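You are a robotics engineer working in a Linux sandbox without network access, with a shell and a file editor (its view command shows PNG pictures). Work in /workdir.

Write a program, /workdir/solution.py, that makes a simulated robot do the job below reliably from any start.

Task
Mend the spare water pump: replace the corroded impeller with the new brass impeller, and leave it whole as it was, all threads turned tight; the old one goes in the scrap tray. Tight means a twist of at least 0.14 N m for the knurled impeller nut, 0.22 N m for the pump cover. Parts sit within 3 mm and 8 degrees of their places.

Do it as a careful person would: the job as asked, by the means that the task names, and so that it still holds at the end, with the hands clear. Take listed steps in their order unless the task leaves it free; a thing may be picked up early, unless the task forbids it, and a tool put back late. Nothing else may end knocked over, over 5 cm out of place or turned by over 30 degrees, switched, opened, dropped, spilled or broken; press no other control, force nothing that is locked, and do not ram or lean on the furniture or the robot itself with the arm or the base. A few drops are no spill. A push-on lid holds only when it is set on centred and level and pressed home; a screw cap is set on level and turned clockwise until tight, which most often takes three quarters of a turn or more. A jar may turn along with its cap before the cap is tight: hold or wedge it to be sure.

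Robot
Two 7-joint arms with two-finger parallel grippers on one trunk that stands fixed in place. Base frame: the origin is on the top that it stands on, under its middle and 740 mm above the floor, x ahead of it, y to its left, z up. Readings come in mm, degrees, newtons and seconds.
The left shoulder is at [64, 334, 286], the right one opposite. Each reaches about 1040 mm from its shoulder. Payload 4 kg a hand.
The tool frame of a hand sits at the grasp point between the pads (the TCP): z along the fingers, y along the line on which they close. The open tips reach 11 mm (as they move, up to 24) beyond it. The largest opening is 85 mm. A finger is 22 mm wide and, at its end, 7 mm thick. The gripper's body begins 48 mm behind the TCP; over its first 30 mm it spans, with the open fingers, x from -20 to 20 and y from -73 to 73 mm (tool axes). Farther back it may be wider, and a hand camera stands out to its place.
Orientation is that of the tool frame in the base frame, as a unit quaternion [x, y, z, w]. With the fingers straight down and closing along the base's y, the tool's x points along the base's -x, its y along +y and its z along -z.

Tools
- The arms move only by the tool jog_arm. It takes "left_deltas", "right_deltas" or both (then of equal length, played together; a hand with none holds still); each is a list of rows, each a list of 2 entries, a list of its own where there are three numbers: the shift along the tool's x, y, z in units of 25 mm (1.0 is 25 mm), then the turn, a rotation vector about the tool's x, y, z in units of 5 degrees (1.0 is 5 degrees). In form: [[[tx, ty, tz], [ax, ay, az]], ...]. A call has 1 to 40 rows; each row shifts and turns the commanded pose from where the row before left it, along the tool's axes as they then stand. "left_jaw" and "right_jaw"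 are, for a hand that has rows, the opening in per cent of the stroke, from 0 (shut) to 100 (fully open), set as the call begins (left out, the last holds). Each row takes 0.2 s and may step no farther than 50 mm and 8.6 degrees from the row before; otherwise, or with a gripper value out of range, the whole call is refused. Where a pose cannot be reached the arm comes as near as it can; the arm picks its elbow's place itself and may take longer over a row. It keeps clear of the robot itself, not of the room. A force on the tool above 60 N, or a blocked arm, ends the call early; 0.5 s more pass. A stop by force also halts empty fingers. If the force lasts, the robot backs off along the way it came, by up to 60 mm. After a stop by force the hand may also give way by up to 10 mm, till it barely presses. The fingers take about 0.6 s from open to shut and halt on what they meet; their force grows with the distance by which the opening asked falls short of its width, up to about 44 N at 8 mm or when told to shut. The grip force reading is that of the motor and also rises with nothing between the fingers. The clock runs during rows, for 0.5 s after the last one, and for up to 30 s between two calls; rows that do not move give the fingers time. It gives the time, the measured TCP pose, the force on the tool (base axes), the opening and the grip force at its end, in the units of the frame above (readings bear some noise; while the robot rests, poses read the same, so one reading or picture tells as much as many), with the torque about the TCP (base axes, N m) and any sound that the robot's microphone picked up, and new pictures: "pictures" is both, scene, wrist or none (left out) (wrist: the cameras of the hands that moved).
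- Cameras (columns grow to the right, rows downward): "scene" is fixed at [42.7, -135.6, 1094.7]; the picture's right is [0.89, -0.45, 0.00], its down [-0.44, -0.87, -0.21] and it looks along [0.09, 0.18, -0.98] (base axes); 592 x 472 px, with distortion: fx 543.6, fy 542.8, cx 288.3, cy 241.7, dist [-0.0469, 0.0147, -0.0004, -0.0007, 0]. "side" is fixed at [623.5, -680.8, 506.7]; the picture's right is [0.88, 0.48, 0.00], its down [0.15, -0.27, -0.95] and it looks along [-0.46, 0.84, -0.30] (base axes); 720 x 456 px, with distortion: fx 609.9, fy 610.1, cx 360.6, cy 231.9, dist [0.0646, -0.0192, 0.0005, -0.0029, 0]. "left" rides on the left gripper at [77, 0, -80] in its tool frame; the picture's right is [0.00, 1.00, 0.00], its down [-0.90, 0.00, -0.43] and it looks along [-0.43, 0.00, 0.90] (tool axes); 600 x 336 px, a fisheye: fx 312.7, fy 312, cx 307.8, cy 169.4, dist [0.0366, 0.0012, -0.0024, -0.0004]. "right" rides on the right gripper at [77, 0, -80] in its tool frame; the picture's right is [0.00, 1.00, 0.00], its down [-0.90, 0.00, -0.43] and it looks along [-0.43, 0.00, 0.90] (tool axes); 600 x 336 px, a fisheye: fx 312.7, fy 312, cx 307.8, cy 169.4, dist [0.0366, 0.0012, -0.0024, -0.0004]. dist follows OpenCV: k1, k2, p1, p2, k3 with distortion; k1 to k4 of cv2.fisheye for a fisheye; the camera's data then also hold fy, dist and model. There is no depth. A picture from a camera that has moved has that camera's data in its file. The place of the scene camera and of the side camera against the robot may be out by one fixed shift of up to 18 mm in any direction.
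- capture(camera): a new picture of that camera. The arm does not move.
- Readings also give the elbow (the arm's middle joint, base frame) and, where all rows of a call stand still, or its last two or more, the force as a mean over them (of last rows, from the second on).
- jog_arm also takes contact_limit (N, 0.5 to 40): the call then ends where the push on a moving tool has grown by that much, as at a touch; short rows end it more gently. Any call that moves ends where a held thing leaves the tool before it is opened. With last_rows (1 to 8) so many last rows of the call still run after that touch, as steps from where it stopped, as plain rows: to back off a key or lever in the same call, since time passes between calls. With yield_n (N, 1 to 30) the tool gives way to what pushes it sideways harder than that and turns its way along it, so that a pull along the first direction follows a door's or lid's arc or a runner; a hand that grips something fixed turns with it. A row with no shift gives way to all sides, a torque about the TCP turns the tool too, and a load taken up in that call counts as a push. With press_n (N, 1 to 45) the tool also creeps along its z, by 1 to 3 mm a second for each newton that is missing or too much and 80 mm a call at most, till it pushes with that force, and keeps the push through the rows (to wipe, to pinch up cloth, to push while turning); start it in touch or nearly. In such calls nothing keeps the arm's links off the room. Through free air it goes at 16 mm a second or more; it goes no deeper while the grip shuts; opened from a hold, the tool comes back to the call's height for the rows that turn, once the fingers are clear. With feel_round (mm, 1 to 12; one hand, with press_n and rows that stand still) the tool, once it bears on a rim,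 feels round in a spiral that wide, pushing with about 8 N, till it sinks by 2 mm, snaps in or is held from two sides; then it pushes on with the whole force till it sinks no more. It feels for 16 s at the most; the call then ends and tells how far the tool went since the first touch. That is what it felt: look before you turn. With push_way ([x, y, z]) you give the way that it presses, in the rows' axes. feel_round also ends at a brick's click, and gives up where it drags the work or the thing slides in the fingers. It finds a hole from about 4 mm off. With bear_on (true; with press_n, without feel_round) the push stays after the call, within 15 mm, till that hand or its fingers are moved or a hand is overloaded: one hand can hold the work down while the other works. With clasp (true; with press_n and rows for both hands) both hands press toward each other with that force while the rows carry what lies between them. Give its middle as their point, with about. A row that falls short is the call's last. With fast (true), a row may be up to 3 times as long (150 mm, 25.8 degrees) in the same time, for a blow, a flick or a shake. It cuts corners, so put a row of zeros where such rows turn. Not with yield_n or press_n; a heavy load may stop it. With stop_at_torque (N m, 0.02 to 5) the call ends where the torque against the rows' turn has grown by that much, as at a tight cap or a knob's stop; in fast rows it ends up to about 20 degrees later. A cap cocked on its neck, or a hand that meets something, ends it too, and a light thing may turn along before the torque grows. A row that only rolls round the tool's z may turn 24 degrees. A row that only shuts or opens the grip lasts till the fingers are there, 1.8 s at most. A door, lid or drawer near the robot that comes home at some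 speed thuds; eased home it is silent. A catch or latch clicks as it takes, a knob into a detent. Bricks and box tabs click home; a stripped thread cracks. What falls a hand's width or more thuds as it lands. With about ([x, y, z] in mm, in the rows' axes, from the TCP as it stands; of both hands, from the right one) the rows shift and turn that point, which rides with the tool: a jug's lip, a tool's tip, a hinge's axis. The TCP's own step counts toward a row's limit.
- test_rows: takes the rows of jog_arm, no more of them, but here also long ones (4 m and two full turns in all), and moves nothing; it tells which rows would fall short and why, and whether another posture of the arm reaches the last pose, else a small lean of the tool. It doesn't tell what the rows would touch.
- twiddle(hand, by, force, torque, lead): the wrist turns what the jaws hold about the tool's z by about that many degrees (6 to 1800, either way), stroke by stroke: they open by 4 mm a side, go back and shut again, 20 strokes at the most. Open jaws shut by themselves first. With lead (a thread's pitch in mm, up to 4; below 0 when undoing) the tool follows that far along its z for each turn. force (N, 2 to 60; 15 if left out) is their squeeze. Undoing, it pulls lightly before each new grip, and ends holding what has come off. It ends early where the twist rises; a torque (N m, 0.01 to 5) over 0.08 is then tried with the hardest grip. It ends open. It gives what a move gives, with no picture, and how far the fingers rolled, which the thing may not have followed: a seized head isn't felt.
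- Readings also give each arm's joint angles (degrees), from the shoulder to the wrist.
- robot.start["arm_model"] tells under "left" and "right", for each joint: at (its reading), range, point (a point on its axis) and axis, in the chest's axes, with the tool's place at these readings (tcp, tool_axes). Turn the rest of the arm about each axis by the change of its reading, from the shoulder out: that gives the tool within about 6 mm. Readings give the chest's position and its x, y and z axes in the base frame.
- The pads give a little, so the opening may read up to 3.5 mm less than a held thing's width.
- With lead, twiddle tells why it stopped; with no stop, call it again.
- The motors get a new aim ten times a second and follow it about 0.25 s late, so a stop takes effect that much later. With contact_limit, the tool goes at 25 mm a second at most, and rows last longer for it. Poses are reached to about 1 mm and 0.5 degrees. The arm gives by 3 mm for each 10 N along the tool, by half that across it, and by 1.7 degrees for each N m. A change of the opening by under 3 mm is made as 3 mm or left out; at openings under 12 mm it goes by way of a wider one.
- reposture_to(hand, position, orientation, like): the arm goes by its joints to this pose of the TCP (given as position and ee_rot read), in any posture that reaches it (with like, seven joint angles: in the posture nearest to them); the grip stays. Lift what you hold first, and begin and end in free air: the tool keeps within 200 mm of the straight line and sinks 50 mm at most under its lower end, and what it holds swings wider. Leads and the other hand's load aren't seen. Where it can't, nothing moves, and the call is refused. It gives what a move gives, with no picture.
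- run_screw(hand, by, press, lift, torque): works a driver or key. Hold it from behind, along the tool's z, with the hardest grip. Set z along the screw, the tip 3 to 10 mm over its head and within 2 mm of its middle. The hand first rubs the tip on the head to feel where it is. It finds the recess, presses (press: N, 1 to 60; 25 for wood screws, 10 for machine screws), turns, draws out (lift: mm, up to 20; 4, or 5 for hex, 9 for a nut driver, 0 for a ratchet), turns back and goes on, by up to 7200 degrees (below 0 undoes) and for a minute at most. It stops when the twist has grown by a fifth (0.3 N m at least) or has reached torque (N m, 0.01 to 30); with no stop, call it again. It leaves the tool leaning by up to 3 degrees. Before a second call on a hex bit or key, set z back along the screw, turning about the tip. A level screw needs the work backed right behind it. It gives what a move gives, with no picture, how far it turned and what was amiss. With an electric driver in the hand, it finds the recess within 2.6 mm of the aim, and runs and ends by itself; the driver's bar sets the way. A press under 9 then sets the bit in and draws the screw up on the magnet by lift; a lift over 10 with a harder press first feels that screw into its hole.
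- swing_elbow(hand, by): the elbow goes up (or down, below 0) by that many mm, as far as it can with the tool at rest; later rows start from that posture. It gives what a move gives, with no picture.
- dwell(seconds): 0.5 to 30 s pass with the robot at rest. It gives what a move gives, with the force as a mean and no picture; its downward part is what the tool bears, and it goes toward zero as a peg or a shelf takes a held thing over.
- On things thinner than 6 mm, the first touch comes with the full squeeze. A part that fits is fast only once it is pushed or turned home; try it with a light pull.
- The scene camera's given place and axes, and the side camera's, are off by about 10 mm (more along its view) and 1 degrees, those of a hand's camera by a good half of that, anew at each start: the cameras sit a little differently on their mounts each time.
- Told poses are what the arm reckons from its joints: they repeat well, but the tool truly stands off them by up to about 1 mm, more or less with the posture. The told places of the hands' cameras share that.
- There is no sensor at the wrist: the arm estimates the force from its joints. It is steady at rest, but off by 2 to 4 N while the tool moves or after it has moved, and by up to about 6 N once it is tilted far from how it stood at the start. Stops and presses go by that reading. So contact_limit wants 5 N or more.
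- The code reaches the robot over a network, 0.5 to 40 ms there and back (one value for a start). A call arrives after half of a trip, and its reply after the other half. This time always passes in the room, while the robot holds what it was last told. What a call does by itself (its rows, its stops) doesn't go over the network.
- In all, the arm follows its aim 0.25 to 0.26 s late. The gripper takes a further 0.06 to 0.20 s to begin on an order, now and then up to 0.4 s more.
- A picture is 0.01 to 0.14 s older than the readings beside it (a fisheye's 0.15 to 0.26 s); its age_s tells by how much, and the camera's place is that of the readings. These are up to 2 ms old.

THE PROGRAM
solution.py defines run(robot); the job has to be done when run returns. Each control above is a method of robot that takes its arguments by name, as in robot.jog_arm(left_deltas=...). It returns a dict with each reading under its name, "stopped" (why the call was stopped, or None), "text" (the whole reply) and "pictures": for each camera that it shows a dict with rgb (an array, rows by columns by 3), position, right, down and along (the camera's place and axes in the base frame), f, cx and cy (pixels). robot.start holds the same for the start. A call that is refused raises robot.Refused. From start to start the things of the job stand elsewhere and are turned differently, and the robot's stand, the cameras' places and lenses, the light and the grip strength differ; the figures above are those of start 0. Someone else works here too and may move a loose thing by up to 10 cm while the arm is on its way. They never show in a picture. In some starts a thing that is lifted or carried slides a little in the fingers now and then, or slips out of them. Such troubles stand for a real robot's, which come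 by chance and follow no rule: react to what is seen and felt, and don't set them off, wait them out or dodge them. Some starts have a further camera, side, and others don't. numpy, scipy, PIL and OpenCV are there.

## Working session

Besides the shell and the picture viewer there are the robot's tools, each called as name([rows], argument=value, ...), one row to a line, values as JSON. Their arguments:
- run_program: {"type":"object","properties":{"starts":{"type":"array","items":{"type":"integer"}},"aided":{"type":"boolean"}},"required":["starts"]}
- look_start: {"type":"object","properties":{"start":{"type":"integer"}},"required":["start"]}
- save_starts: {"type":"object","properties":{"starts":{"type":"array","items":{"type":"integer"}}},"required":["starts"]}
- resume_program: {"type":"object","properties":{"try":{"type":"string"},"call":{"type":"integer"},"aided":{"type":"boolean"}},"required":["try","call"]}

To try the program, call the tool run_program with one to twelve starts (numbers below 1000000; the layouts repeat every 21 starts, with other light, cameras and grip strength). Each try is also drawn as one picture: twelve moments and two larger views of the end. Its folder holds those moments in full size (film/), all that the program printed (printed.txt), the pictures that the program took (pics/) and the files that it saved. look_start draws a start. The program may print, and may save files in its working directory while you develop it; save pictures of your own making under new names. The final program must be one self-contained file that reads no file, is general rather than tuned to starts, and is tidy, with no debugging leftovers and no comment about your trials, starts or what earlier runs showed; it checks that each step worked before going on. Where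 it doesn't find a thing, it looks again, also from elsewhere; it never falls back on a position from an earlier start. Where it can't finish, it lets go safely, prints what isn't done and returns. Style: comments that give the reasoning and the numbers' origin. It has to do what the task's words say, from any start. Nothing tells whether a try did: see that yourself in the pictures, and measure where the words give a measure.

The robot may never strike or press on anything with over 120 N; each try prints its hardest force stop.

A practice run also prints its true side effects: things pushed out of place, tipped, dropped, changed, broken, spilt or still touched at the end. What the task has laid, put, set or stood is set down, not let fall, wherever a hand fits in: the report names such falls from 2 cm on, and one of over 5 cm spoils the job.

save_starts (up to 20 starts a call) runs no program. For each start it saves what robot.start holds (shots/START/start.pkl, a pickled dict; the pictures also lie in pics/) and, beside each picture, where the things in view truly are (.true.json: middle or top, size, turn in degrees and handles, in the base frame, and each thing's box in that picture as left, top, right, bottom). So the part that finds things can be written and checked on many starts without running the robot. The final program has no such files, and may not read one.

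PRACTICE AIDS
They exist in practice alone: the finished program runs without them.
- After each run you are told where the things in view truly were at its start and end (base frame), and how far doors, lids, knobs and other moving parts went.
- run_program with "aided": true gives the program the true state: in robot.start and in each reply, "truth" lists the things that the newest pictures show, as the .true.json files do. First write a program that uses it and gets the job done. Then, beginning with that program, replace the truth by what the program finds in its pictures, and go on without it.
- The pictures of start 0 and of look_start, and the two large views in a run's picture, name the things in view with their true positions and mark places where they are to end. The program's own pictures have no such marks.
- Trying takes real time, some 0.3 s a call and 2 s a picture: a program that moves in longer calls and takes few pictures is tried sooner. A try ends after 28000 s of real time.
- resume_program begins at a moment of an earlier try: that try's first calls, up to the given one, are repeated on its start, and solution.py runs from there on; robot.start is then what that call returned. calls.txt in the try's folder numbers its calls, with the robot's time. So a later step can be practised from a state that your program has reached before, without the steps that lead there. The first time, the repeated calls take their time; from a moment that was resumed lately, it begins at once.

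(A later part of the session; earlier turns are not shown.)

```bash
cd /workdir && ls && wc -l src/*.py && cat build.sh
```

```text
__pycache__
build.sh
cal.py
cal2.py
col.py
data.py
dev.py
drops.py
ed.py
lg.py
mont.py
ov.py
pics
runs
shots
show.py
slips.py
solution.py
src
src_030
src_032
src_038
src_039
start0
t1.py
t10.py
t11.py
t12.py
t13.out
t13.py
t14.py
t15.out
t15.py
t16.py
t17.py
t18.py
t19.py
t2.py
t20.py
t3.py
t4.py
t5.py
t6.py
t7.py
t8.py
t9.py
v
x_drop.py
x_fault.py
x_gym.py
x_head.py
x_map.py
x_post.py
  262 src/arm.py
   65 src/arm0.py
  151 src/head.py
   88 src/hook.py
  706 src/job.py
   30 src/look.py
   18 src/reach.py
  290 src/see.py
 1610 total
#!/bin/sh
# build.sh [dev [extra.py]] -> solution.py
cd /workdir
cat src/head.py src/see.py src/arm.py src/job.py > solution.py
[ "$1" = dev ] && cat src/hook.py >> solution.py
[ -n "$2" ] && cat "$2" >> solution.py
python3 -c "import ast;ast.parse(open('solution.py').read())" && wc -l solution.py
```

```bash
cd /workdir && cat src/head.py && cat src/arm.py
```

```text
"""Mends the spare water pump: the corroded impeller comes out and the brass one goes in.

The pump comes apart from the top: screw cover, diffuser ring, knurled nut, impeller. The left arm
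does all the work and lays the parts on bare table; the right arm is folded out of its way. Parts
are found by their round edges in the left hand's camera, which is first calibrated on the cover.

Lengths are in mm and angles in degrees, in the base frame, whose z = 0 is the table top. A pose of
the hand is (place of the TCP, yaw, lean): yaw is the bearing of its camera side, counted on past
a full turn, and lean tips its body toward that side.
"""
from contextlib import suppress
from dataclasses import dataclass, field
from itertools import groupby, islice, product
from operator import itemgetter
from typing import Callable

import cv2
import numpy as np
from scipy import ndimage
from scipy.optimize import least_squares
from scipy.spatial.transform import Rotation

HIGH = 240        # TCP height at which the fingers clear the closed pump (198) by 18
LOW = 125         # the same for what lies on the table: the cover (58) and a part hanging under the TCP (49)
SURVEY = 330      # from here the camera takes in some 400 to each side, at about 1.3 mm a pixel
HEAD = 120        # what is higher than this lies in or on the pump's head, whose floor is at 128 and rim at 152
LEAN = 38         # any more, and the camera would touch the table
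TRIES = 12        # standing a part up again takes up to four
STILL = [[0, 0, 0], [0, 0, 0]]
LEVEL, UP = np.eye(3)[:2], np.eye(3)[2]
FIT = itemgetter(0)


class Trouble(Exception):
    """The step cannot be done."""


class Slip(Trouble):
    """The part has left the fingers."""


class Blocked(Trouble):
    """The arm did not get where it was sent."""


@dataclass(eq=False)
class Part:
    """A part of the pump: how it is made, and how it is believed to lie. Heights are over its foot."""
    name: str
    body: tuple           # a disc and a hub on it: radius and height of the one, radius and top of the other
    edges: list           # round edges seen from above, as (radius, height); the first lies in the top face
    under: list           # the same from below
    colour: Callable      # tests the logs of its red, green and blue (white is 5.6)
    grip: float           # height of the TCP when it is held by its hub
    width: float          # across the flats of the hub
    rim: tuple            # the other place to hold it: height, distance from its axis, width
    seat: float           # height of its foot over the table when it is home in the pump
    turns: float = 0.0    # thread: turns from its start to tight
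    pitch: float = 0.0
    tight: float = 0.0    # N m, from the task
    square: float = 0.0   # side of the square hole, if it has one
    in_pump: bool = True
    loose: bool = False   # off its thread
    fell: bool = False    # it was not set down where it lies
    place: np.ndarray = None  # of its middle, outside the pump
    ground: float = 0.0   # height of what it lies on there
    axis: np.ndarray = field(default_factory=UP.copy)  # from its foot to its top
    yaw: float = 0.0      # a yaw of the hand at which the pads meet flats; on its side, that of its axis
    seat_yaw: float = 0.0

    @property
    def radius(self):
        return self.body[0]

    @property
    def top(self):
        return self.body[3]

    @property
    def tilts(self):
        """How its axis can be tilted on a flat ground: on its foot, on the edges of disc and hub, on its head."""
        disc, rim, hub, top = self.body
        return 0, 90 + np.degrees(np.arctan2(disc - hub, top - rim)), 180

    @property
    def tilted(self):
        return abs(self.axis[2]) < 0.99

    @property
    def propped(self):
        """It leans on something, or lies in the pump's head."""
        return self.ground > HEAD or np.abs(bearing(self.tilts)[0] - self.axis[2]).min() > 0.01

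    @property
    def standoff(self):
        """From so far back along the fingers, they are clear of it however it lies, and it is in full view."""
        return self.radius + 25

    def height(self, axis):
        """How high its middle is over the ground when its axis points that way."""
        disc, rim, hub, top = self.body
        return max(radius * np.hypot(*axis[:2]) + (top / 2 - height) * axis[2]
                   for radius, height in ((disc, 0), (disc, rim), (hub, top)))

    def postures(self, propped=False):
        """The ways its axis can point, some 15 degrees apart."""
        tilts = range(0, 181, 15) if propped else self.tilts
        return [np.r_[side * bearing(angle), up] for up, side in map(bearing, tilts)
                for angle in np.linspace(0, 360, 1 + round(23 * side), endpoint=False)]


def pump_parts():
    """The sizes are those of this make of pump, measured with the jaws, by touch and in pictures.
    Each grip leaves the fingertips 2 or 3 over whatever lies under the gripped step."""
    impeller = dict(body=(26, 6, 12, 24), edges=[(5.7, 24), (26, 2)], under=[(26, 0), (5.7, 0)],
                    grip=35.5, width=22.3, rim=(3, 0, 52), seat=128, square=11)
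    return (
        Part("pump cover", (47.5, 20, 20, 58), [(8.5, 58), (20, 57), (47.5, 20)], [(47.5, 0), (22, 17)],
             lambda r, g, b: b > r + 0.05,  # blue, however pale under glare
             grip=49, width=54.7, rim=(4, 45.5, 4), seat=140, turns=2, pitch=2.2, tight=0.22),
        Part("diffuser ring", (35, 6, 21, 30), [(15, 30), (21, 30), (35, 2)], [(35, 0), (15, 0)],
             lambda r, g, b: (abs(r - b) < 0.35) & (abs(g - r + 0.05) < 0.17) & (g < 4.7),  # black
             grip=36, width=41.9, rim=(3, 0, 70), seat=140),
        Part("impeller nut", (11, 0, 11, 14), [(11, 14), (3, 14)], [(11, 0), (3, 0)],
             lambda r, g, b: (abs(r - b) < 0.35) & (abs(g - r + 0.05) < 0.17) & (g > 3.6),  # steel
             grip=26.5, width=20.5, rim=(7, 0, 20.5), seat=152, turns=6.5, pitch=1.0, tight=0.14),
        Part("corroded impeller", **impeller,
             colour=lambda r, g, b: (g > r + 0.05) & (g > b) & (g < 5.3)),  # verdigris
        Part("brass impeller", **impeller, in_pump=False,
             colour=lambda r, g, b: (r > g - 0.05) & ((r > b + 0.6) | (r > 5.1))))  # yellow, or white under glare


def wrap(angle, period=360.0):
    return (angle + period / 2) % period - period / 2


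def bearing(angle):
    return np.array([np.cos(np.radians(angle)), np.sin(np.radians(angle))])


def heading(way):
    return np.degrees(np.arctan2(way[1], way[0]))


def apart(a, b):
    """Distance in the plane of the table."""
    return np.linalg.norm(np.asarray(a)[..., :2] - np.asarray(b)[..., :2], axis=-1)


# ---------------------------------------------------------------------------------------- seeing

def tool_axes(yaw, lean=0.0):
    c, s = bearing(yaw)
    down = np.array([[c, s, 0], [s, -c, 0], [0, 0, -1]])
    return down @ Rotation.from_rotvec([0, -np.radians(lean), 0]).as_matrix()


def tool_pose(model, chest, joints):
    """Place and axes of a tool at these joint angles."""
    turn, shift = np.eye(3), np.zeros(3)
    for at, point, axis, joint in zip(model["at"], model["point"], model["axis"], joints):
        one = Rotation.from_rotvec(np.radians(joint - at) * np.array(axis) / np.linalg.norm(axis)).as_matrix()
        shift = shift + turn @ (point - one @ point)
        turn = turn @ one
    return chest + turn @ model["tcp"] + shift, turn @ np.transpose(model["tool_axes"])


def backed(pose, distance):
    """The pose that lies so far back along the fingers."""
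    place, yaw, lean = pose
    return place - distance * tool_axes(yaw, lean)[:, 2], yaw, lean


def tips(width):
    """How far the fingertips reach beyond the TCP at this opening."""
    return 24 - 13 * (width / 85) ** 3


def clearance(balls, things):
    """The least gap between balls (x, y, z, radius) and upright cylinders (place, radius, bottom, top)."""
    z = balls[:, 2]
    return min((np.hypot(np.maximum(apart(balls, xy) - radius, 0), z - np.clip(z, bottom, top)) - balls[:, 3]).min()
               for xy, radius, bottom, top in things)


@dataclass(eq=False)
class Hold:
    """How a part sits in the hand: its middle and axis in the tool's frame, and its width between the pads."""
    part: Part
    middle: np.ndarray
    axis: np.ndarray
    width: float
    room: float = 7  # between it and each pad of the open hand

    @classmethod
    def on(cls, part, axis=UP, yaw=0, lean=0):
        """The hold that a hand at this yaw and lean has on a part whose axis points that way, if any."""
        def corner(angle):  # the pads bear 7 from their ends and are 22 wide, so a corner dips this far below that
            return np.abs(bearing(angle)) @ [7, 11]

        axes = tool_axes(yaw, lean)
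        hold, (height, aside, width) = cls(part, None, axis @ axes, None), part.rim
        if hold.askew:  # the jaws span all of it, and it turns between them as it will
            height, width = part.top / 2, 2 * part.radius
        elif axis[2] > 0.9 or abs(hold.slant) < (97 if aside else 45):  # by the hub; beyond 97 the fingers would cut through the disc
            height, aside, width = part.grip - tips(part.width) + corner(hold.slant), 0, part.width
        if width > 75 or aside and abs(hold.slant) < 140:  # the cover is too wide to span: a finger has to go into its skirt
            return None
        pinch = (height - part.top / 2) * axis
        pinch[2] = max(pinch[2], 2.5 + corner(lean) - part.height(axis))
        hold.middle, hold.width = [0, aside, tips(width) - 7] - pinch @ axes, width
        return hold

    @property
    def askew(self):
        return abs(self.axis[1]) > 0.3

    @property
    def straight(self):
        return self.axis[2] < -0.99

    @property
    def jaw(self):
        return min(self.width + 2 * self.room, 85)

    @property
    def slant(self):
        """How far the part is tilted toward the camera's side when the hand is upright."""
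        return round(np.degrees(np.arctan2(self.axis[0], -self.axis[2])))

    @property
    def carry(self):
        """The TCP height for crossing the open pump: the highest that can be under a part is the
        diffuser, at 170, and 16 are left for a part that has slid in the fingers."""
        return self.pose((0, 0), 186, 0, 0)[0][2]

    def pose(self, xy, ground, yaw, lean):
        """The hand's pose when the part touches that ground, so that if let go it comes to rest over xy."""
        part, axes = self.part, tool_axes(yaw, lean)
        axis = axes @ self.axis
        if axis[2] > 0.5:  # it will tip onto its foot, about the edge that touches
            xy = xy + axis[:2] * (part.top / 2 + part.radius * np.hypot(*axis[:2]) / (1 + axis[2]))
        return np.r_[xy, ground + part.height(axis)] - axes @ self.middle, yaw, lean

    def balls(self, pose):
        """The open hand as balls: fingers, body, wrist and camera; and last the part."""
        fingers = [(0, side * (self.jaw / 2 + out), z, radius)
                   for out, z, radius in ((3, 14, 11), (9, -10, 14), (18, -35, 17), (25, -62, 21)) for side in (-1, 1)]
        body = [(0, 0, -62, 21), (0, 0, -105, 42), (0, 0, -150, 45), (0, 0, -200, 60), (77, 0, -85, 30)]
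        balls = np.array(fingers + body + [(*self.middle, self.part.radius)])
        return np.column_stack([pose[0] + balls[:, :3] @ tool_axes(*pose[1:]).T, balls[:, 3]])


class Arm:
    """The left arm. Rows add to the commanded pose, not the measured one, so that is kept here as `aim`."""

    def __init__(self, robot):
        self.robot, self.read = robot, robot.start
        self.load = None
        self.lean = 0.0
        self.take_measured()

    @property
    def place(self):
        return np.array(self.read["left_position"], float)

    @property
    def axes(self):
        return Rotation.from_quat(self.read["left_ee_rot"]).as_matrix()

    @property
    def pose(self):
        return self.aim.copy(), self.yaw, self.lean

    def straight_yaw(self, xy):
        """The yaw over xy at which the wrist is in the middle of its range."""
        return heading(np.asarray(xy[:2]) - self.robot.start["arm_model"]["left"]["point"][0][:2])

    def take_measured(self):
        """In free air, and after most stops, the arm is commanded to where it is."""
        self.aim, self.aim_axes = self.place, self.axes
        rough = self.straight_yaw(self.aim) - self.read["left_joint angles"][6]  # tells which full turn it is in
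        self.yaw = rough + wrap(np.degrees(np.arctan2(self.aim_axes[0, 1], -self.aim_axes[1, 1])) - rough)

    def settle(self):
        """Lets the arm come to rest in free air. Friction leaves it within 0.6 of the commanded place;
        what is beyond that has crept into the reckoning here, and is taken out."""
        self.send([STILL])
        off = self.place - self.aim
        self.aim = self.aim + off - np.clip(off, -0.6, 0.6)

    def rows(self, way, step=48, turn=8):
        """Rows for straight legs through these poses. A row may be 50 and 8.6 degrees long, a mere roll 24."""
        place, axes, yaw, lean, rows = self.aim, self.aim_axes, self.yaw, self.lean, []
        for goal, to_yaw, to_lean in way:
            shift = np.asarray(goal, float) - place
            askew = Rotation.from_matrix(tool_axes(yaw, lean).T @ axes).as_rotvec()
            angle = np.hypot(to_yaw - yaw, to_lean - lean) + np.degrees(np.linalg.norm(askew))
            roll = np.allclose([*shift, *askew, lean, to_lean], 0)
            count = int(np.ceil(max(np.linalg.norm(shift) / step, angle / max(turn, 23 * roll)) - 1e-6))
            for part in np.arange(1, count + 1) / count:
                then = tool_axes(yaw + (to_yaw - yaw) * part, lean + (to_lean - lean) * part)
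                then = then @ Rotation.from_rotvec(askew * (1 - part)).as_matrix()
                rows.append([np.round(axes.T @ shift / count / 25, 6).tolist(),
                             np.round(np.degrees(Rotation.from_matrix(axes.T @ then).as_rotvec()) / 5, 6).tolist()])
                axes = then
            place, yaw, lean = place + shift, to_yaw, to_lean
        return rows or [STILL]

    def reaches(self, *way):
        rows = self.rows(way, 1000, 20)  # short turns keep to the real path, but only 40 rows can be tested
        try:
            return "every row is in reach" in self.robot.test_rows(left_deltas=rows if len(rows) <= 40 else self.rows(way, 1000, 60))["text"]
        except self.robot.Refused:  # longer than can be tested
            return False

    def send(self, rows, **options):
        """Runs rows, and tells why they were stopped, if they were. Raises Slip if the load is gone."""
        for first in range(0, len(rows), 40):
            self.read = self.robot.jog_arm(left_deltas=rows[first:first + 40], **options)
            stop = self.read["stopped"] or ""
            if self.load and ("left the tool" in stop or not self.holds(self.load)):
                raise Slip(f"the {self.load.part.name} slipped from the fingers")
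            if stop:
                break
        return stop

    def run(self, way, step=48, **options):
        rows = self.rows(way, step)
        place, self.yaw, self.lean = way[-1]
        self.aim, self.aim_axes = np.array(place, float), tool_axes(self.yaw, self.lean)
        return self.send(rows, **options)

    def is_off(self):
        turned = np.degrees(Rotation.from_matrix(self.axes.T @ self.aim_axes).magnitude())
        return np.linalg.norm(self.place - self.aim) > 6 or turned > 5

    def check(self, stop):
        """A pose out of reach is not told as a stop, so the measured pose is compared too, once the
        arm has had time to catch up."""
        if not stop and self.is_off():
            stop = self.send([STILL] * 5)
        if stop or self.is_off():
            self.take_measured()
            raise Blocked(f"the arm did not get where it was sent ({stop or 'out of reach'})")

    def travel(self, way, **options):
        """A load goes at half speed, 120 mm/s, so that it is not flung if it slips."""
        self.check(self.run(way, 24 if self.load else 48, **options))

    def move(self, place, yaw=None, lean=None):
        self.travel([(place, self.yaw if yaw is None else yaw, self.lean if lean is None else lean)])

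    def roll(self, yaw):
        self.move(self.aim, yaw)

    def slide(self, shift, step=4, force=7):
        """Moves gently by that much. True if something holds it back. The force reading wanders by
        some 4 N, so a touch counts only if a second push gets no farther."""
        goal, along = (self.aim + shift, self.yaw, self.lean), shift / np.linalg.norm(shift)
        while True:
            before = self.place
            stop = self.run([goal], step, contact_limit=force)
            short = along @ (self.aim - self.place)
            if "row's line" in stop:
                self.aim -= short * along
                if along @ (self.place - before) < 1.5:
                    return True
            elif short > 3.5 and not stop and "out of reach" not in self.read["text"]:  # touched too late for a stop
                self.move(self.aim - short * along)
                return True
            else:
                self.check(stop)
                return False

    def slide_to(self, z, **options):
        return self.slide((z - self.aim[2]) * UP, **options)

    def press(self, rows, **options):
        """Rows with a steady push. They leave the commanded pose some mm off, until `come_free`."""
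        self.send(rows, **options)
        self.take_measured()

    def come_free(self, z):
        """Rises out of touch, where the commanded pose can be read off the measured one again."""
        self.send(self.rows([(np.r_[self.aim[:2], z], self.yaw, self.lean)], 15) + [STILL] * 2)
        self.take_measured()

    def holds(self, hold):
        # The pads give by some 2, and a part is up to a tenth wider at its corners than at its flats.
        play = hold.width - 8 if hold.askew else max(3.5, hold.width / 10)
        return self.read["left_finger_force"] > 8 and abs(self.read["left_width"] - hold.width) < play

    def grip(self, hold):
        self.send([STILL], left_jaw=0)
        if not self.holds(hold):
            raise Slip(f"the fingers missed the {hold.part.name}")
        self.load = hold

    def open(self, width):
        self.load = None
        self.send([STILL], left_jaw=min(width / 0.85, 100))

    def reposture(self, hand, joints):
        place, axes = tool_pose(self.robot.start["arm_model"][hand], np.array(self.read["chest position"]), joints)
        self.read = self.robot.reposture_to(hand=hand, position=place.tolist(), like=list(joints),
                                            orientation=Rotation.from_matrix(axes).as_quat().tolist())
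        if self.read["stopped"]:
            raise Trouble(f"the {hand} arm was stopped ({self.read['stopped']})")


# --------------------------------------------------------------------------------------- the job
```

```bash
cd /workdir && cat src/see.py
```

```text
class View:
    """One picture, with the geometry of the camera that took it."""

    def __init__(self, picture, mount=np.zeros(6), shift=np.zeros(2)):
        """`mount` is how the camera truly sits: a shift and a turn, in its own axes. `shift` is in the base frame."""
        self.picture, self.rgb = picture, picture["rgb"]
        axes = np.column_stack([picture["right"], picture["down"], picture["along"]])
        self.place = picture["position"] + axes @ mount[:3] + np.r_[shift, 0]
        self.axes = axes @ Rotation.from_rotvec(np.radians(mount[3:])).as_matrix()
        self.focal = np.array([picture["f"], picture.get("fy", picture["f"])])
        self.middle = np.array([picture["cx"], picture["cy"]])
        self.dist = np.array(picture.get("dist", [0] * 5), float)
        self.fisheye = picture.get("model") == "fisheye"

    def pixels(self, points):
        """Where points of the base frame show in the picture; far outside it if behind the lens."""
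        x, y, z = np.moveaxis((points - self.place) @ self.axes, -1, 0)
        k, side = self.dist, np.hypot(x, y) + 1e-9
        angle = np.arctan2(side, z)
        if self.fisheye:
            scale = angle * np.polyval([*k[3::-1], 1], angle ** 2) / side
            u, v = x * scale, y * scale
        else:
            x, y = x / np.maximum(z, 1), y / np.maximum(z, 1)
            r2 = x * x + y * y
            scale = np.polyval([k[4], k[1], k[0], 1], r2)
            u = x * scale + 2 * k[2] * x * y + k[3] * (r2 + 2 * x * x)
            v = y * scale + 2 * k[3] * x * y + k[2] * (r2 + 2 * y * y)
        ahead = angle < (1.3 if self.fisheye else 0.8)  # the lens formulas fold back beyond this
        return np.where(ahead[..., None], np.stack([u, v], -1) * self.focal + self.middle, -99)

    def pixel_size(self, xy, z):
        return np.linalg.norm(self.place - [*xy, z]) / self.focal[0]

    def plan(self, xy, z, count, cell, ways=LEVEL):
        """A plane through that point, with columns and rows along these two ways: `count` cells to each
        side of it. Gives the log of the colours, and what is in view."""
        steps = np.arange(-count, count + 1) * cell
        uv = self.pixels(np.dstack(np.meshgrid(steps, steps)) @ ways + [*xy, z]).astype("f4")
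        rgb = cv2.remap(self.rgb, uv[..., 0], uv[..., 1], cv2.INTER_LINEAR, borderMode=cv2.BORDER_REPLICATE)
        seen = ((uv >= 0) & (uv <= np.array(self.rgb.shape[1::-1]) - 1)).all(-1)
        return np.log(rgb.astype("f4") + 12), seen  # the 12 keeps the grain of black parts small

    def edges(self, xy, z, count, cell, ways=LEVEL):
        """Edges in that plane as complex numbers: twice the edge's direction as the phase, and a
        size that is near 1 for any clear edge, so glare and dim light count alike."""
        colour, seen = self.plan(xy, z, count, cell, ways)
        colour = cv2.GaussianBlur(colour, (0, 0), 0.8)
        slope = (cv2.Sobel(colour, -1, 1, 0) + 1j * cv2.Sobel(colour, -1, 0, 1)) / 8
        faint = 0.03  # a change of 3 % from cell to cell is still wood grain or noise
        size = (np.abs(slope) ** 2).sum(-1) + 3 * faint ** 2
        return (slope ** 2).sum(-1) / size * ndimage.binary_erosion(seen, iterations=2)

    def shows(self, part, places, z):
        """Whether the picture has the part's colour round each of these places, by the median of three rings."""
        rings = np.concatenate([share * part.radius * bearing(np.arange(0, 360, 30)).T for share in (0.35, 0.6, 0.8)])
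        uv = self.pixels(np.insert(np.asarray(places)[..., None, :] + rings, 2, z, axis=-1))
        u, v = np.moveaxis(np.clip(np.round(uv), 0, np.array(self.rgb.shape[1::-1]) - 1).astype(int), -1, 0)
        return part.colour(*np.moveaxis(np.log(np.median(self.rgb[v, u], axis=-2) + 12), -1, 0))


def circle(radius):
    """An outline: its points and their normals, as complex numbers."""
    normals = np.exp(2j * np.pi * np.arange(96) / 96)
    return radius * normals, normals


def oblong(length, width, yaw):
    along = np.linspace(-0.42, 0.42, 24)  # short of the corners, which are rounded
    points = np.concatenate([length / 2 + 1j * width * along, length * along + 0.5j * width])
    normals = np.repeat([1, 1j], along.size)
    turn = np.exp(1j * np.radians(yaw))
    return np.append(points, -points) * turn, np.append(normals, normals) * turn


def agreement(edges, outline, cell):
    """For each cell, how well the edges follow the outline laid round it, from -1 to 1."""
    points, normals = outline
    half = int(np.abs(points).max() / cell) + 2
    stencil = np.zeros((2 * half + 1, 2 * half + 1), complex)
    column, row = half + points.real / cell, half + points.imag / cell
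    for r in (np.floor(row), np.floor(row) + 1):
        for c in (np.floor(column), np.floor(column) + 1):
            share = (1 - np.abs(row - r)) * (1 - np.abs(column - c)) / points.size
            np.add.at(stencil, (r.astype(int), c.astype(int)), share * normals ** 2)
    return sum(cv2.filter2D(pick(edges).astype("f4"), -1, pick(stencil).astype("f4"), borderType=cv2.BORDER_CONSTANT)
               for pick in (np.real, np.imag))


def peaks(fit, xy, count, cell, reach, most):
    """The best hilltops of a map within `reach` of its middle, as (fit, place), between cells."""
    steps = np.arange(-count, count + 1) * cell
    tops = (fit == ndimage.maximum_filter(fit, 7)) & (np.hypot(*np.meshgrid(steps, steps)) <= reach) & (fit > 0)
    found = []
    for row, column in sorted(np.argwhere(tops), key=lambda at: -fit[tuple(at)])[:most]:
        fine = [(c - a) / (2 * (2 * b - a - c) + 1e-9)
                for a, b, c in (fit[row, column - 1:column + 2], fit[row - 1:row + 2, column])]
        found.append((float(fit[row, column]), xy + steps[[column, row]] + cell * np.array(fine)))
    return found


def match(view, circles, xy, foot, reach, most=6):
    """Places near xy where a round part shows. `circles` are its edges: (radius, height over its foot)."""
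    cell = view.pixel_size(xy, foot + max(height for _, height in circles))
    count = int((reach + max(radius for radius, _ in circles)) / cell) + 4
    fit = np.mean([agreement(view.edges(xy, foot + height, count, cell), circle(radius), cell)
                   for radius, height in circles], axis=0)
    return peaks(fit, np.asarray(xy, float), count, cell, reach, most)


def sightings(view, part, xy, foot, reach):
    """Places near xy that have the part's edges and colour, as (fit, place), the best first.
    A part in clear view fits by 0.6 to 0.9; glare or fingers in the way bring that down to 0.4."""
    return [(fit, place) for fit, place in match(view, part.edges, xy, foot, reach)
            if fit > 0.35 and view.shows(part, place, foot + part.top / 2)]


def outline(part, axis, sight):
    """The edges of a part that show from the direction `sight`: points, from its middle, and the steps between them."""
    disc, rim, hub, top = part.body
    across = np.cross(axis, sight + 1e-6)
    across /= np.linalg.norm(across)
    turn = np.linspace(0, 2 * np.pi, 33)[:, None]
    ring = np.cos(turn) * across + np.sin(turn) * np.cross(across, axis)  # the near half comes first
    from_top, on_side = sight @ axis > 0, abs(axis[2]) < 0.9
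    lines = [radius * ring + height * axis for radius, height in (part.edges if from_top else part.under)]
    for radius, low, high in ((disc, 0, rim), (hub, rim, top)):
        if on_side and high > low:
            flank = np.linspace(low, high, 5)[:, None] * axis
            lines += [flank + radius * across, flank - radius * across, radius * ring[:17] + (low if from_top else high) * axis]
    points = np.concatenate([line[1:] + line[:-1] for line in lines]) / 2
    steps = np.concatenate([np.diff(line, axis=0) for line in lines])
    hidden = np.zeros(len(points), bool)
    if on_side:
        rays = points[:, None] + np.arange(3, 2 * disc, 2)[:, None] * sight
        height = rays @ axis
        radius = np.sqrt(np.abs((rays ** 2).sum(-1) - height ** 2))
        hidden = ((np.abs(height - top / 2) < top / 2 - 0.3) & (radius < np.where(height < rim, disc, hub) - 0.8)).any(axis=1)
        hollow = slice(0 if from_top else 32 * len(part.under))  # what is in the underside shows through its mouth
        hidden[hollow] = ((radius > disc) & (height > 0.3)).any(axis=1)[hollow]
    return points[~hidden] - top / 2 * axis, steps[~hidden]


def likeness(view, part, axes, xy, offsets, ground, cell):
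    """How well the edges follow a part's outline, for each of its axes and each offset from xy.
    They are compared in the plane that faces the camera there."""
    sight = np.r_[xy, ground + part.top / 2] - view.place
    distance = np.linalg.norm(sight)
    sight, across = sight / distance, np.cross(sight, view.axes[:, 1])
    across /= np.linalg.norm(across)
    ways, count = np.array([across, np.cross(sight, across)]), int(1.6 * (np.abs(offsets).max() + part.radius) / cell)
    edges, onto, fits = view.edges(xy, ground + part.top / 2, count, cell, ways).astype("c8"), [1, 1j] @ ways, []
    if not edges.any():  # out of view
        return np.zeros((len(axes), len(offsets)))
    for axis in axes:
        points, steps = outline(part, axis, -sight)
        points[:, 2] += part.height(axis) - part.top / 2
        depth = 1 + np.add.outer(offsets @ sight[:2], points @ sight, dtype="f4") / distance
        at = np.add.outer(offsets @ onto[:2], points @ onto, dtype="c8") / (depth * cell) + (count + 0.5) * (1 + 1j)
        found = edges[np.clip(at.imag.astype(int), 0, 2 * count), np.clip(at.real.astype(int), 0, 2 * count)]
        way = steps @ onto - (points @ onto) * (steps @ sight) / distance + 1e-6
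        fits.append(-(found @ (way.conj() ** 2 / np.abs(way))).real / np.abs(way).sum())
    return np.array(fits)


def posture(views, part, xy, reach, ground, axes, trust=0.0):
    """How a part near xy lies: (fit, place, axis, ground). The two views that show it best decide; the
    wrong colour costs 0.3. Up to `trust` is taken off for each of place and axis, as they differ from what is believed."""
    cell = max(part.radius / 22, min(view.pixel_size(xy, ground) for view in views))
    steps = np.arange(-(reach // cell), reach // cell + 1) * cell
    grid, fits = np.dstack(np.meshgrid(steps, steps)), []
    offsets = grid.reshape(-1, 2)
    for view in views:
        wrong = cv2.resize(1.0 - view.shows(part, xy + grid[::4, ::4], ground + part.top / 2), grid.shape[:2])
        fits.append(likeness(view, part, axes, xy, offsets, ground, cell) - 0.3 * wrong.ravel())
    fits = np.sort(fits, axis=0)[-2:].mean(axis=0)
    fits -= trust * np.add.outer(np.array(axes) @ part.axis < 0.9, apart(offsets, (0, 0)) / reach)
    axis, offset = np.unravel_index(fits.argmax(), fits.shape)
    return float(fits.max()), xy + offsets[offset], axes[axis], ground


def match_tray(view, xy, reach, most=3):
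    """The same for the scrap tray, by its rim: 118 by 98, 22 high, turned any way."""
    cell = max(view.pixel_size(xy, 22), 1.5)
    count = int((reach + 80) / cell) + 4
    edges = view.edges(xy, 22, count, cell)
    fit = np.max([agreement(edges, oblong(118, 98, yaw), cell) for yaw in range(0, 180, 4)], axis=0)
    return peaks(fit, np.asarray(xy, float), count, cell, reach, most)


def square_yaw(view, xy, z, side):
    """How a square of this side round xy is turned (it repeats every 90 degrees), and how clearly."""
    cell = view.pixel_size(xy, z) / 1.5
    count = int(side / cell) + 4
    edges = view.edges(xy, z, count, cell)
    steps = np.arange(-count, count + 1) * cell
    near = np.hypot(*np.meshgrid(steps, steps)) < 0.72 * side
    total = (edges[near] ** 2 * np.abs(edges[near])).sum()
    return np.degrees(np.angle(total)) / 4, np.abs(total) / (np.abs(edges[near]) ** 3).sum()


def calibrate(pictures, cover, xy):
    """Finds how the hand's camera sits, from pictures of the dot on the cover taken at several heights
    and yaws: an error of the camera turns with the hand and the dot does not. Gives the dot's place,
    the camera's mount, and in how many pictures the two agree."""
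    height = cover.seat + cover.top
    guess = np.r_[xy, np.zeros(6)]

    def misses(x):
        """How far each picture puts the dot from x[:2], in mm."""
        views = [(View(picture, x[2:]), dot) for picture, dot in dots]
        return np.array([(view.pixels(np.r_[x[:2], height]) - dot) * view.pixel_size(x[:2], height) for view, dot in views])

    def misfit(x):
        # Weights: the arm's poses are good to about 0.5; the mount is told to about 5, and 0.5 degrees.
        return np.r_[misses(x).ravel() / 0.5, x[2:5] / 5, x[5:] / 0.5]

    for edges, reach in ((cover.edges, 45), (cover.edges, 20), (cover.edges[:1], 5)):  # the whole cover, then its dot
        views = [View(picture, guess[2:]) for picture in pictures]
        dots = [(view.picture, view.pixels(np.r_[place, height])) for view in views
                for _, place in match(view, edges, guess[:2], cover.seat, reach, 1)]
        for loss in ("soft_l1", "cauchy"):  # a glint taken for the dot loses its weight
            guess = least_squares(misfit, guess, loss=loss, f_scale=3).x
    return guess[:2], guess[2:], int(np.sum(np.linalg.norm(misses(guess).reshape(-1, 2), axis=1) < 2))


class Table:
    """A map of where the table round the pump has been seen bare."""
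    COUNT, CELL = 160, 2.5

    def __init__(self, middle, feet):
        steps = np.arange(-self.COUNT, self.COUNT + 1) * self.CELL
        self.middle, self.places = middle, middle + np.dstack(np.meshgrid(steps, steps))
        self.bare = np.zeros(self.places.shape[:2], bool)
        # The hand gets no nearer than 100 to where the robot stands, and a part may stray by 100.
        self.crowded = np.maximum(200 - np.min([apart(self.places, foot) for foot in feet], axis=0), 0)

    def read(self, view):
        """What a view shows well, and what of that is bare: it has the hue of most of the wood near the pump, and no edges."""
        colour, seen = view.plan(self.middle, 0, self.COUNT, self.CELL)
        seen &= apart(self.places, view.place) < 1.2 * view.place[2]  # a flat glance sees under things
        r, g, b = cv2.split(cv2.GaussianBlur(colour, (0, 0), 1.2))
        red, green, light = r - b, g - (r + b) / 2, (r + g + b) / 3
        wood = seen & (red > 0.28) & (apart(self.places, self.middle) < 260)
        if wood.sum() < 300:
            return seen, np.zeros_like(seen)
        even = np.hypot(cv2.Sobel(light, -1, 1, 0), cv2.Sobel(light, -1, 0, 1)) / 8 < 0.07
        alike = (np.abs(red - np.median(red[wood])) < 0.17) & (np.abs(green - np.median(green[wood])) < 0.05)
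        return seen, seen & even & alike

    def add(self, view):
        self.bare |= self.read(view)[1]

    def suspects(self, view, part):
        """The middles of the squares of 40 by 40 in which a view shows some of the part's colour."""
        colour, _ = view.plan(self.middle, 0, self.COUNT, self.CELL)
        seen, bare = self.read(view)
        share = ndimage.uniform_filter((seen & ~bare & part.colour(*cv2.split(colour))).astype(float), 16)
        return self.places[::16, ::16][share[::16, ::16] > 0.02]

    def cell(self, places):
        steps = np.round((np.asarray(places)[..., :2] - self.middle) / self.CELL) + self.COUNT
        return tuple(np.clip(steps, 0, 2 * self.COUNT).astype(int).T[::-1])

    def under(self, things, margin):
        return np.any([apart(self.places, xy) < radius + margin for xy, radius, *_ in things], axis=0)

    def room(self, ground):
        """For each cell, how far that ground reaches all round it."""
        return ndimage.distance_transform_edt(np.pad(ground, 1))[1:-1, 1:-1] * self.CELL

    def spots(self, things, radius, near):
        """Places to lay a part: those with room for the fingers as well first, and the nearer."""
        room = self.room(ndimage.binary_opening(self.bare, iterations=3) & ~self.under(things, 0))[::4, ::4]
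        places = self.places[::4, ::4]
        merit = np.minimum(room, radius + 35) - 0.1 * apart(places, near) - 0.3 * self.crowded[::4, ::4]
        merit[room < max(radius + 12, 38)] = -np.inf  # 38: the open fingers round the smallest parts
        while np.isfinite(merit.max()):
            best = places[np.unravel_index(merit.argmax(), merit.shape)]
            yield best
            merit[apart(places, best) < 35] = -np.inf

    def known(self, things):
        """A test for places that are well inside bare table or known things, so that nothing tall stands there."""
        room = self.room(ndimage.binary_opening(self.bare, iterations=3) | self.under(things, 30))
        return lambda places: np.all(room[self.cell(places)] > 30)


# ---------------------------------------------------------------------------------------- moving
```

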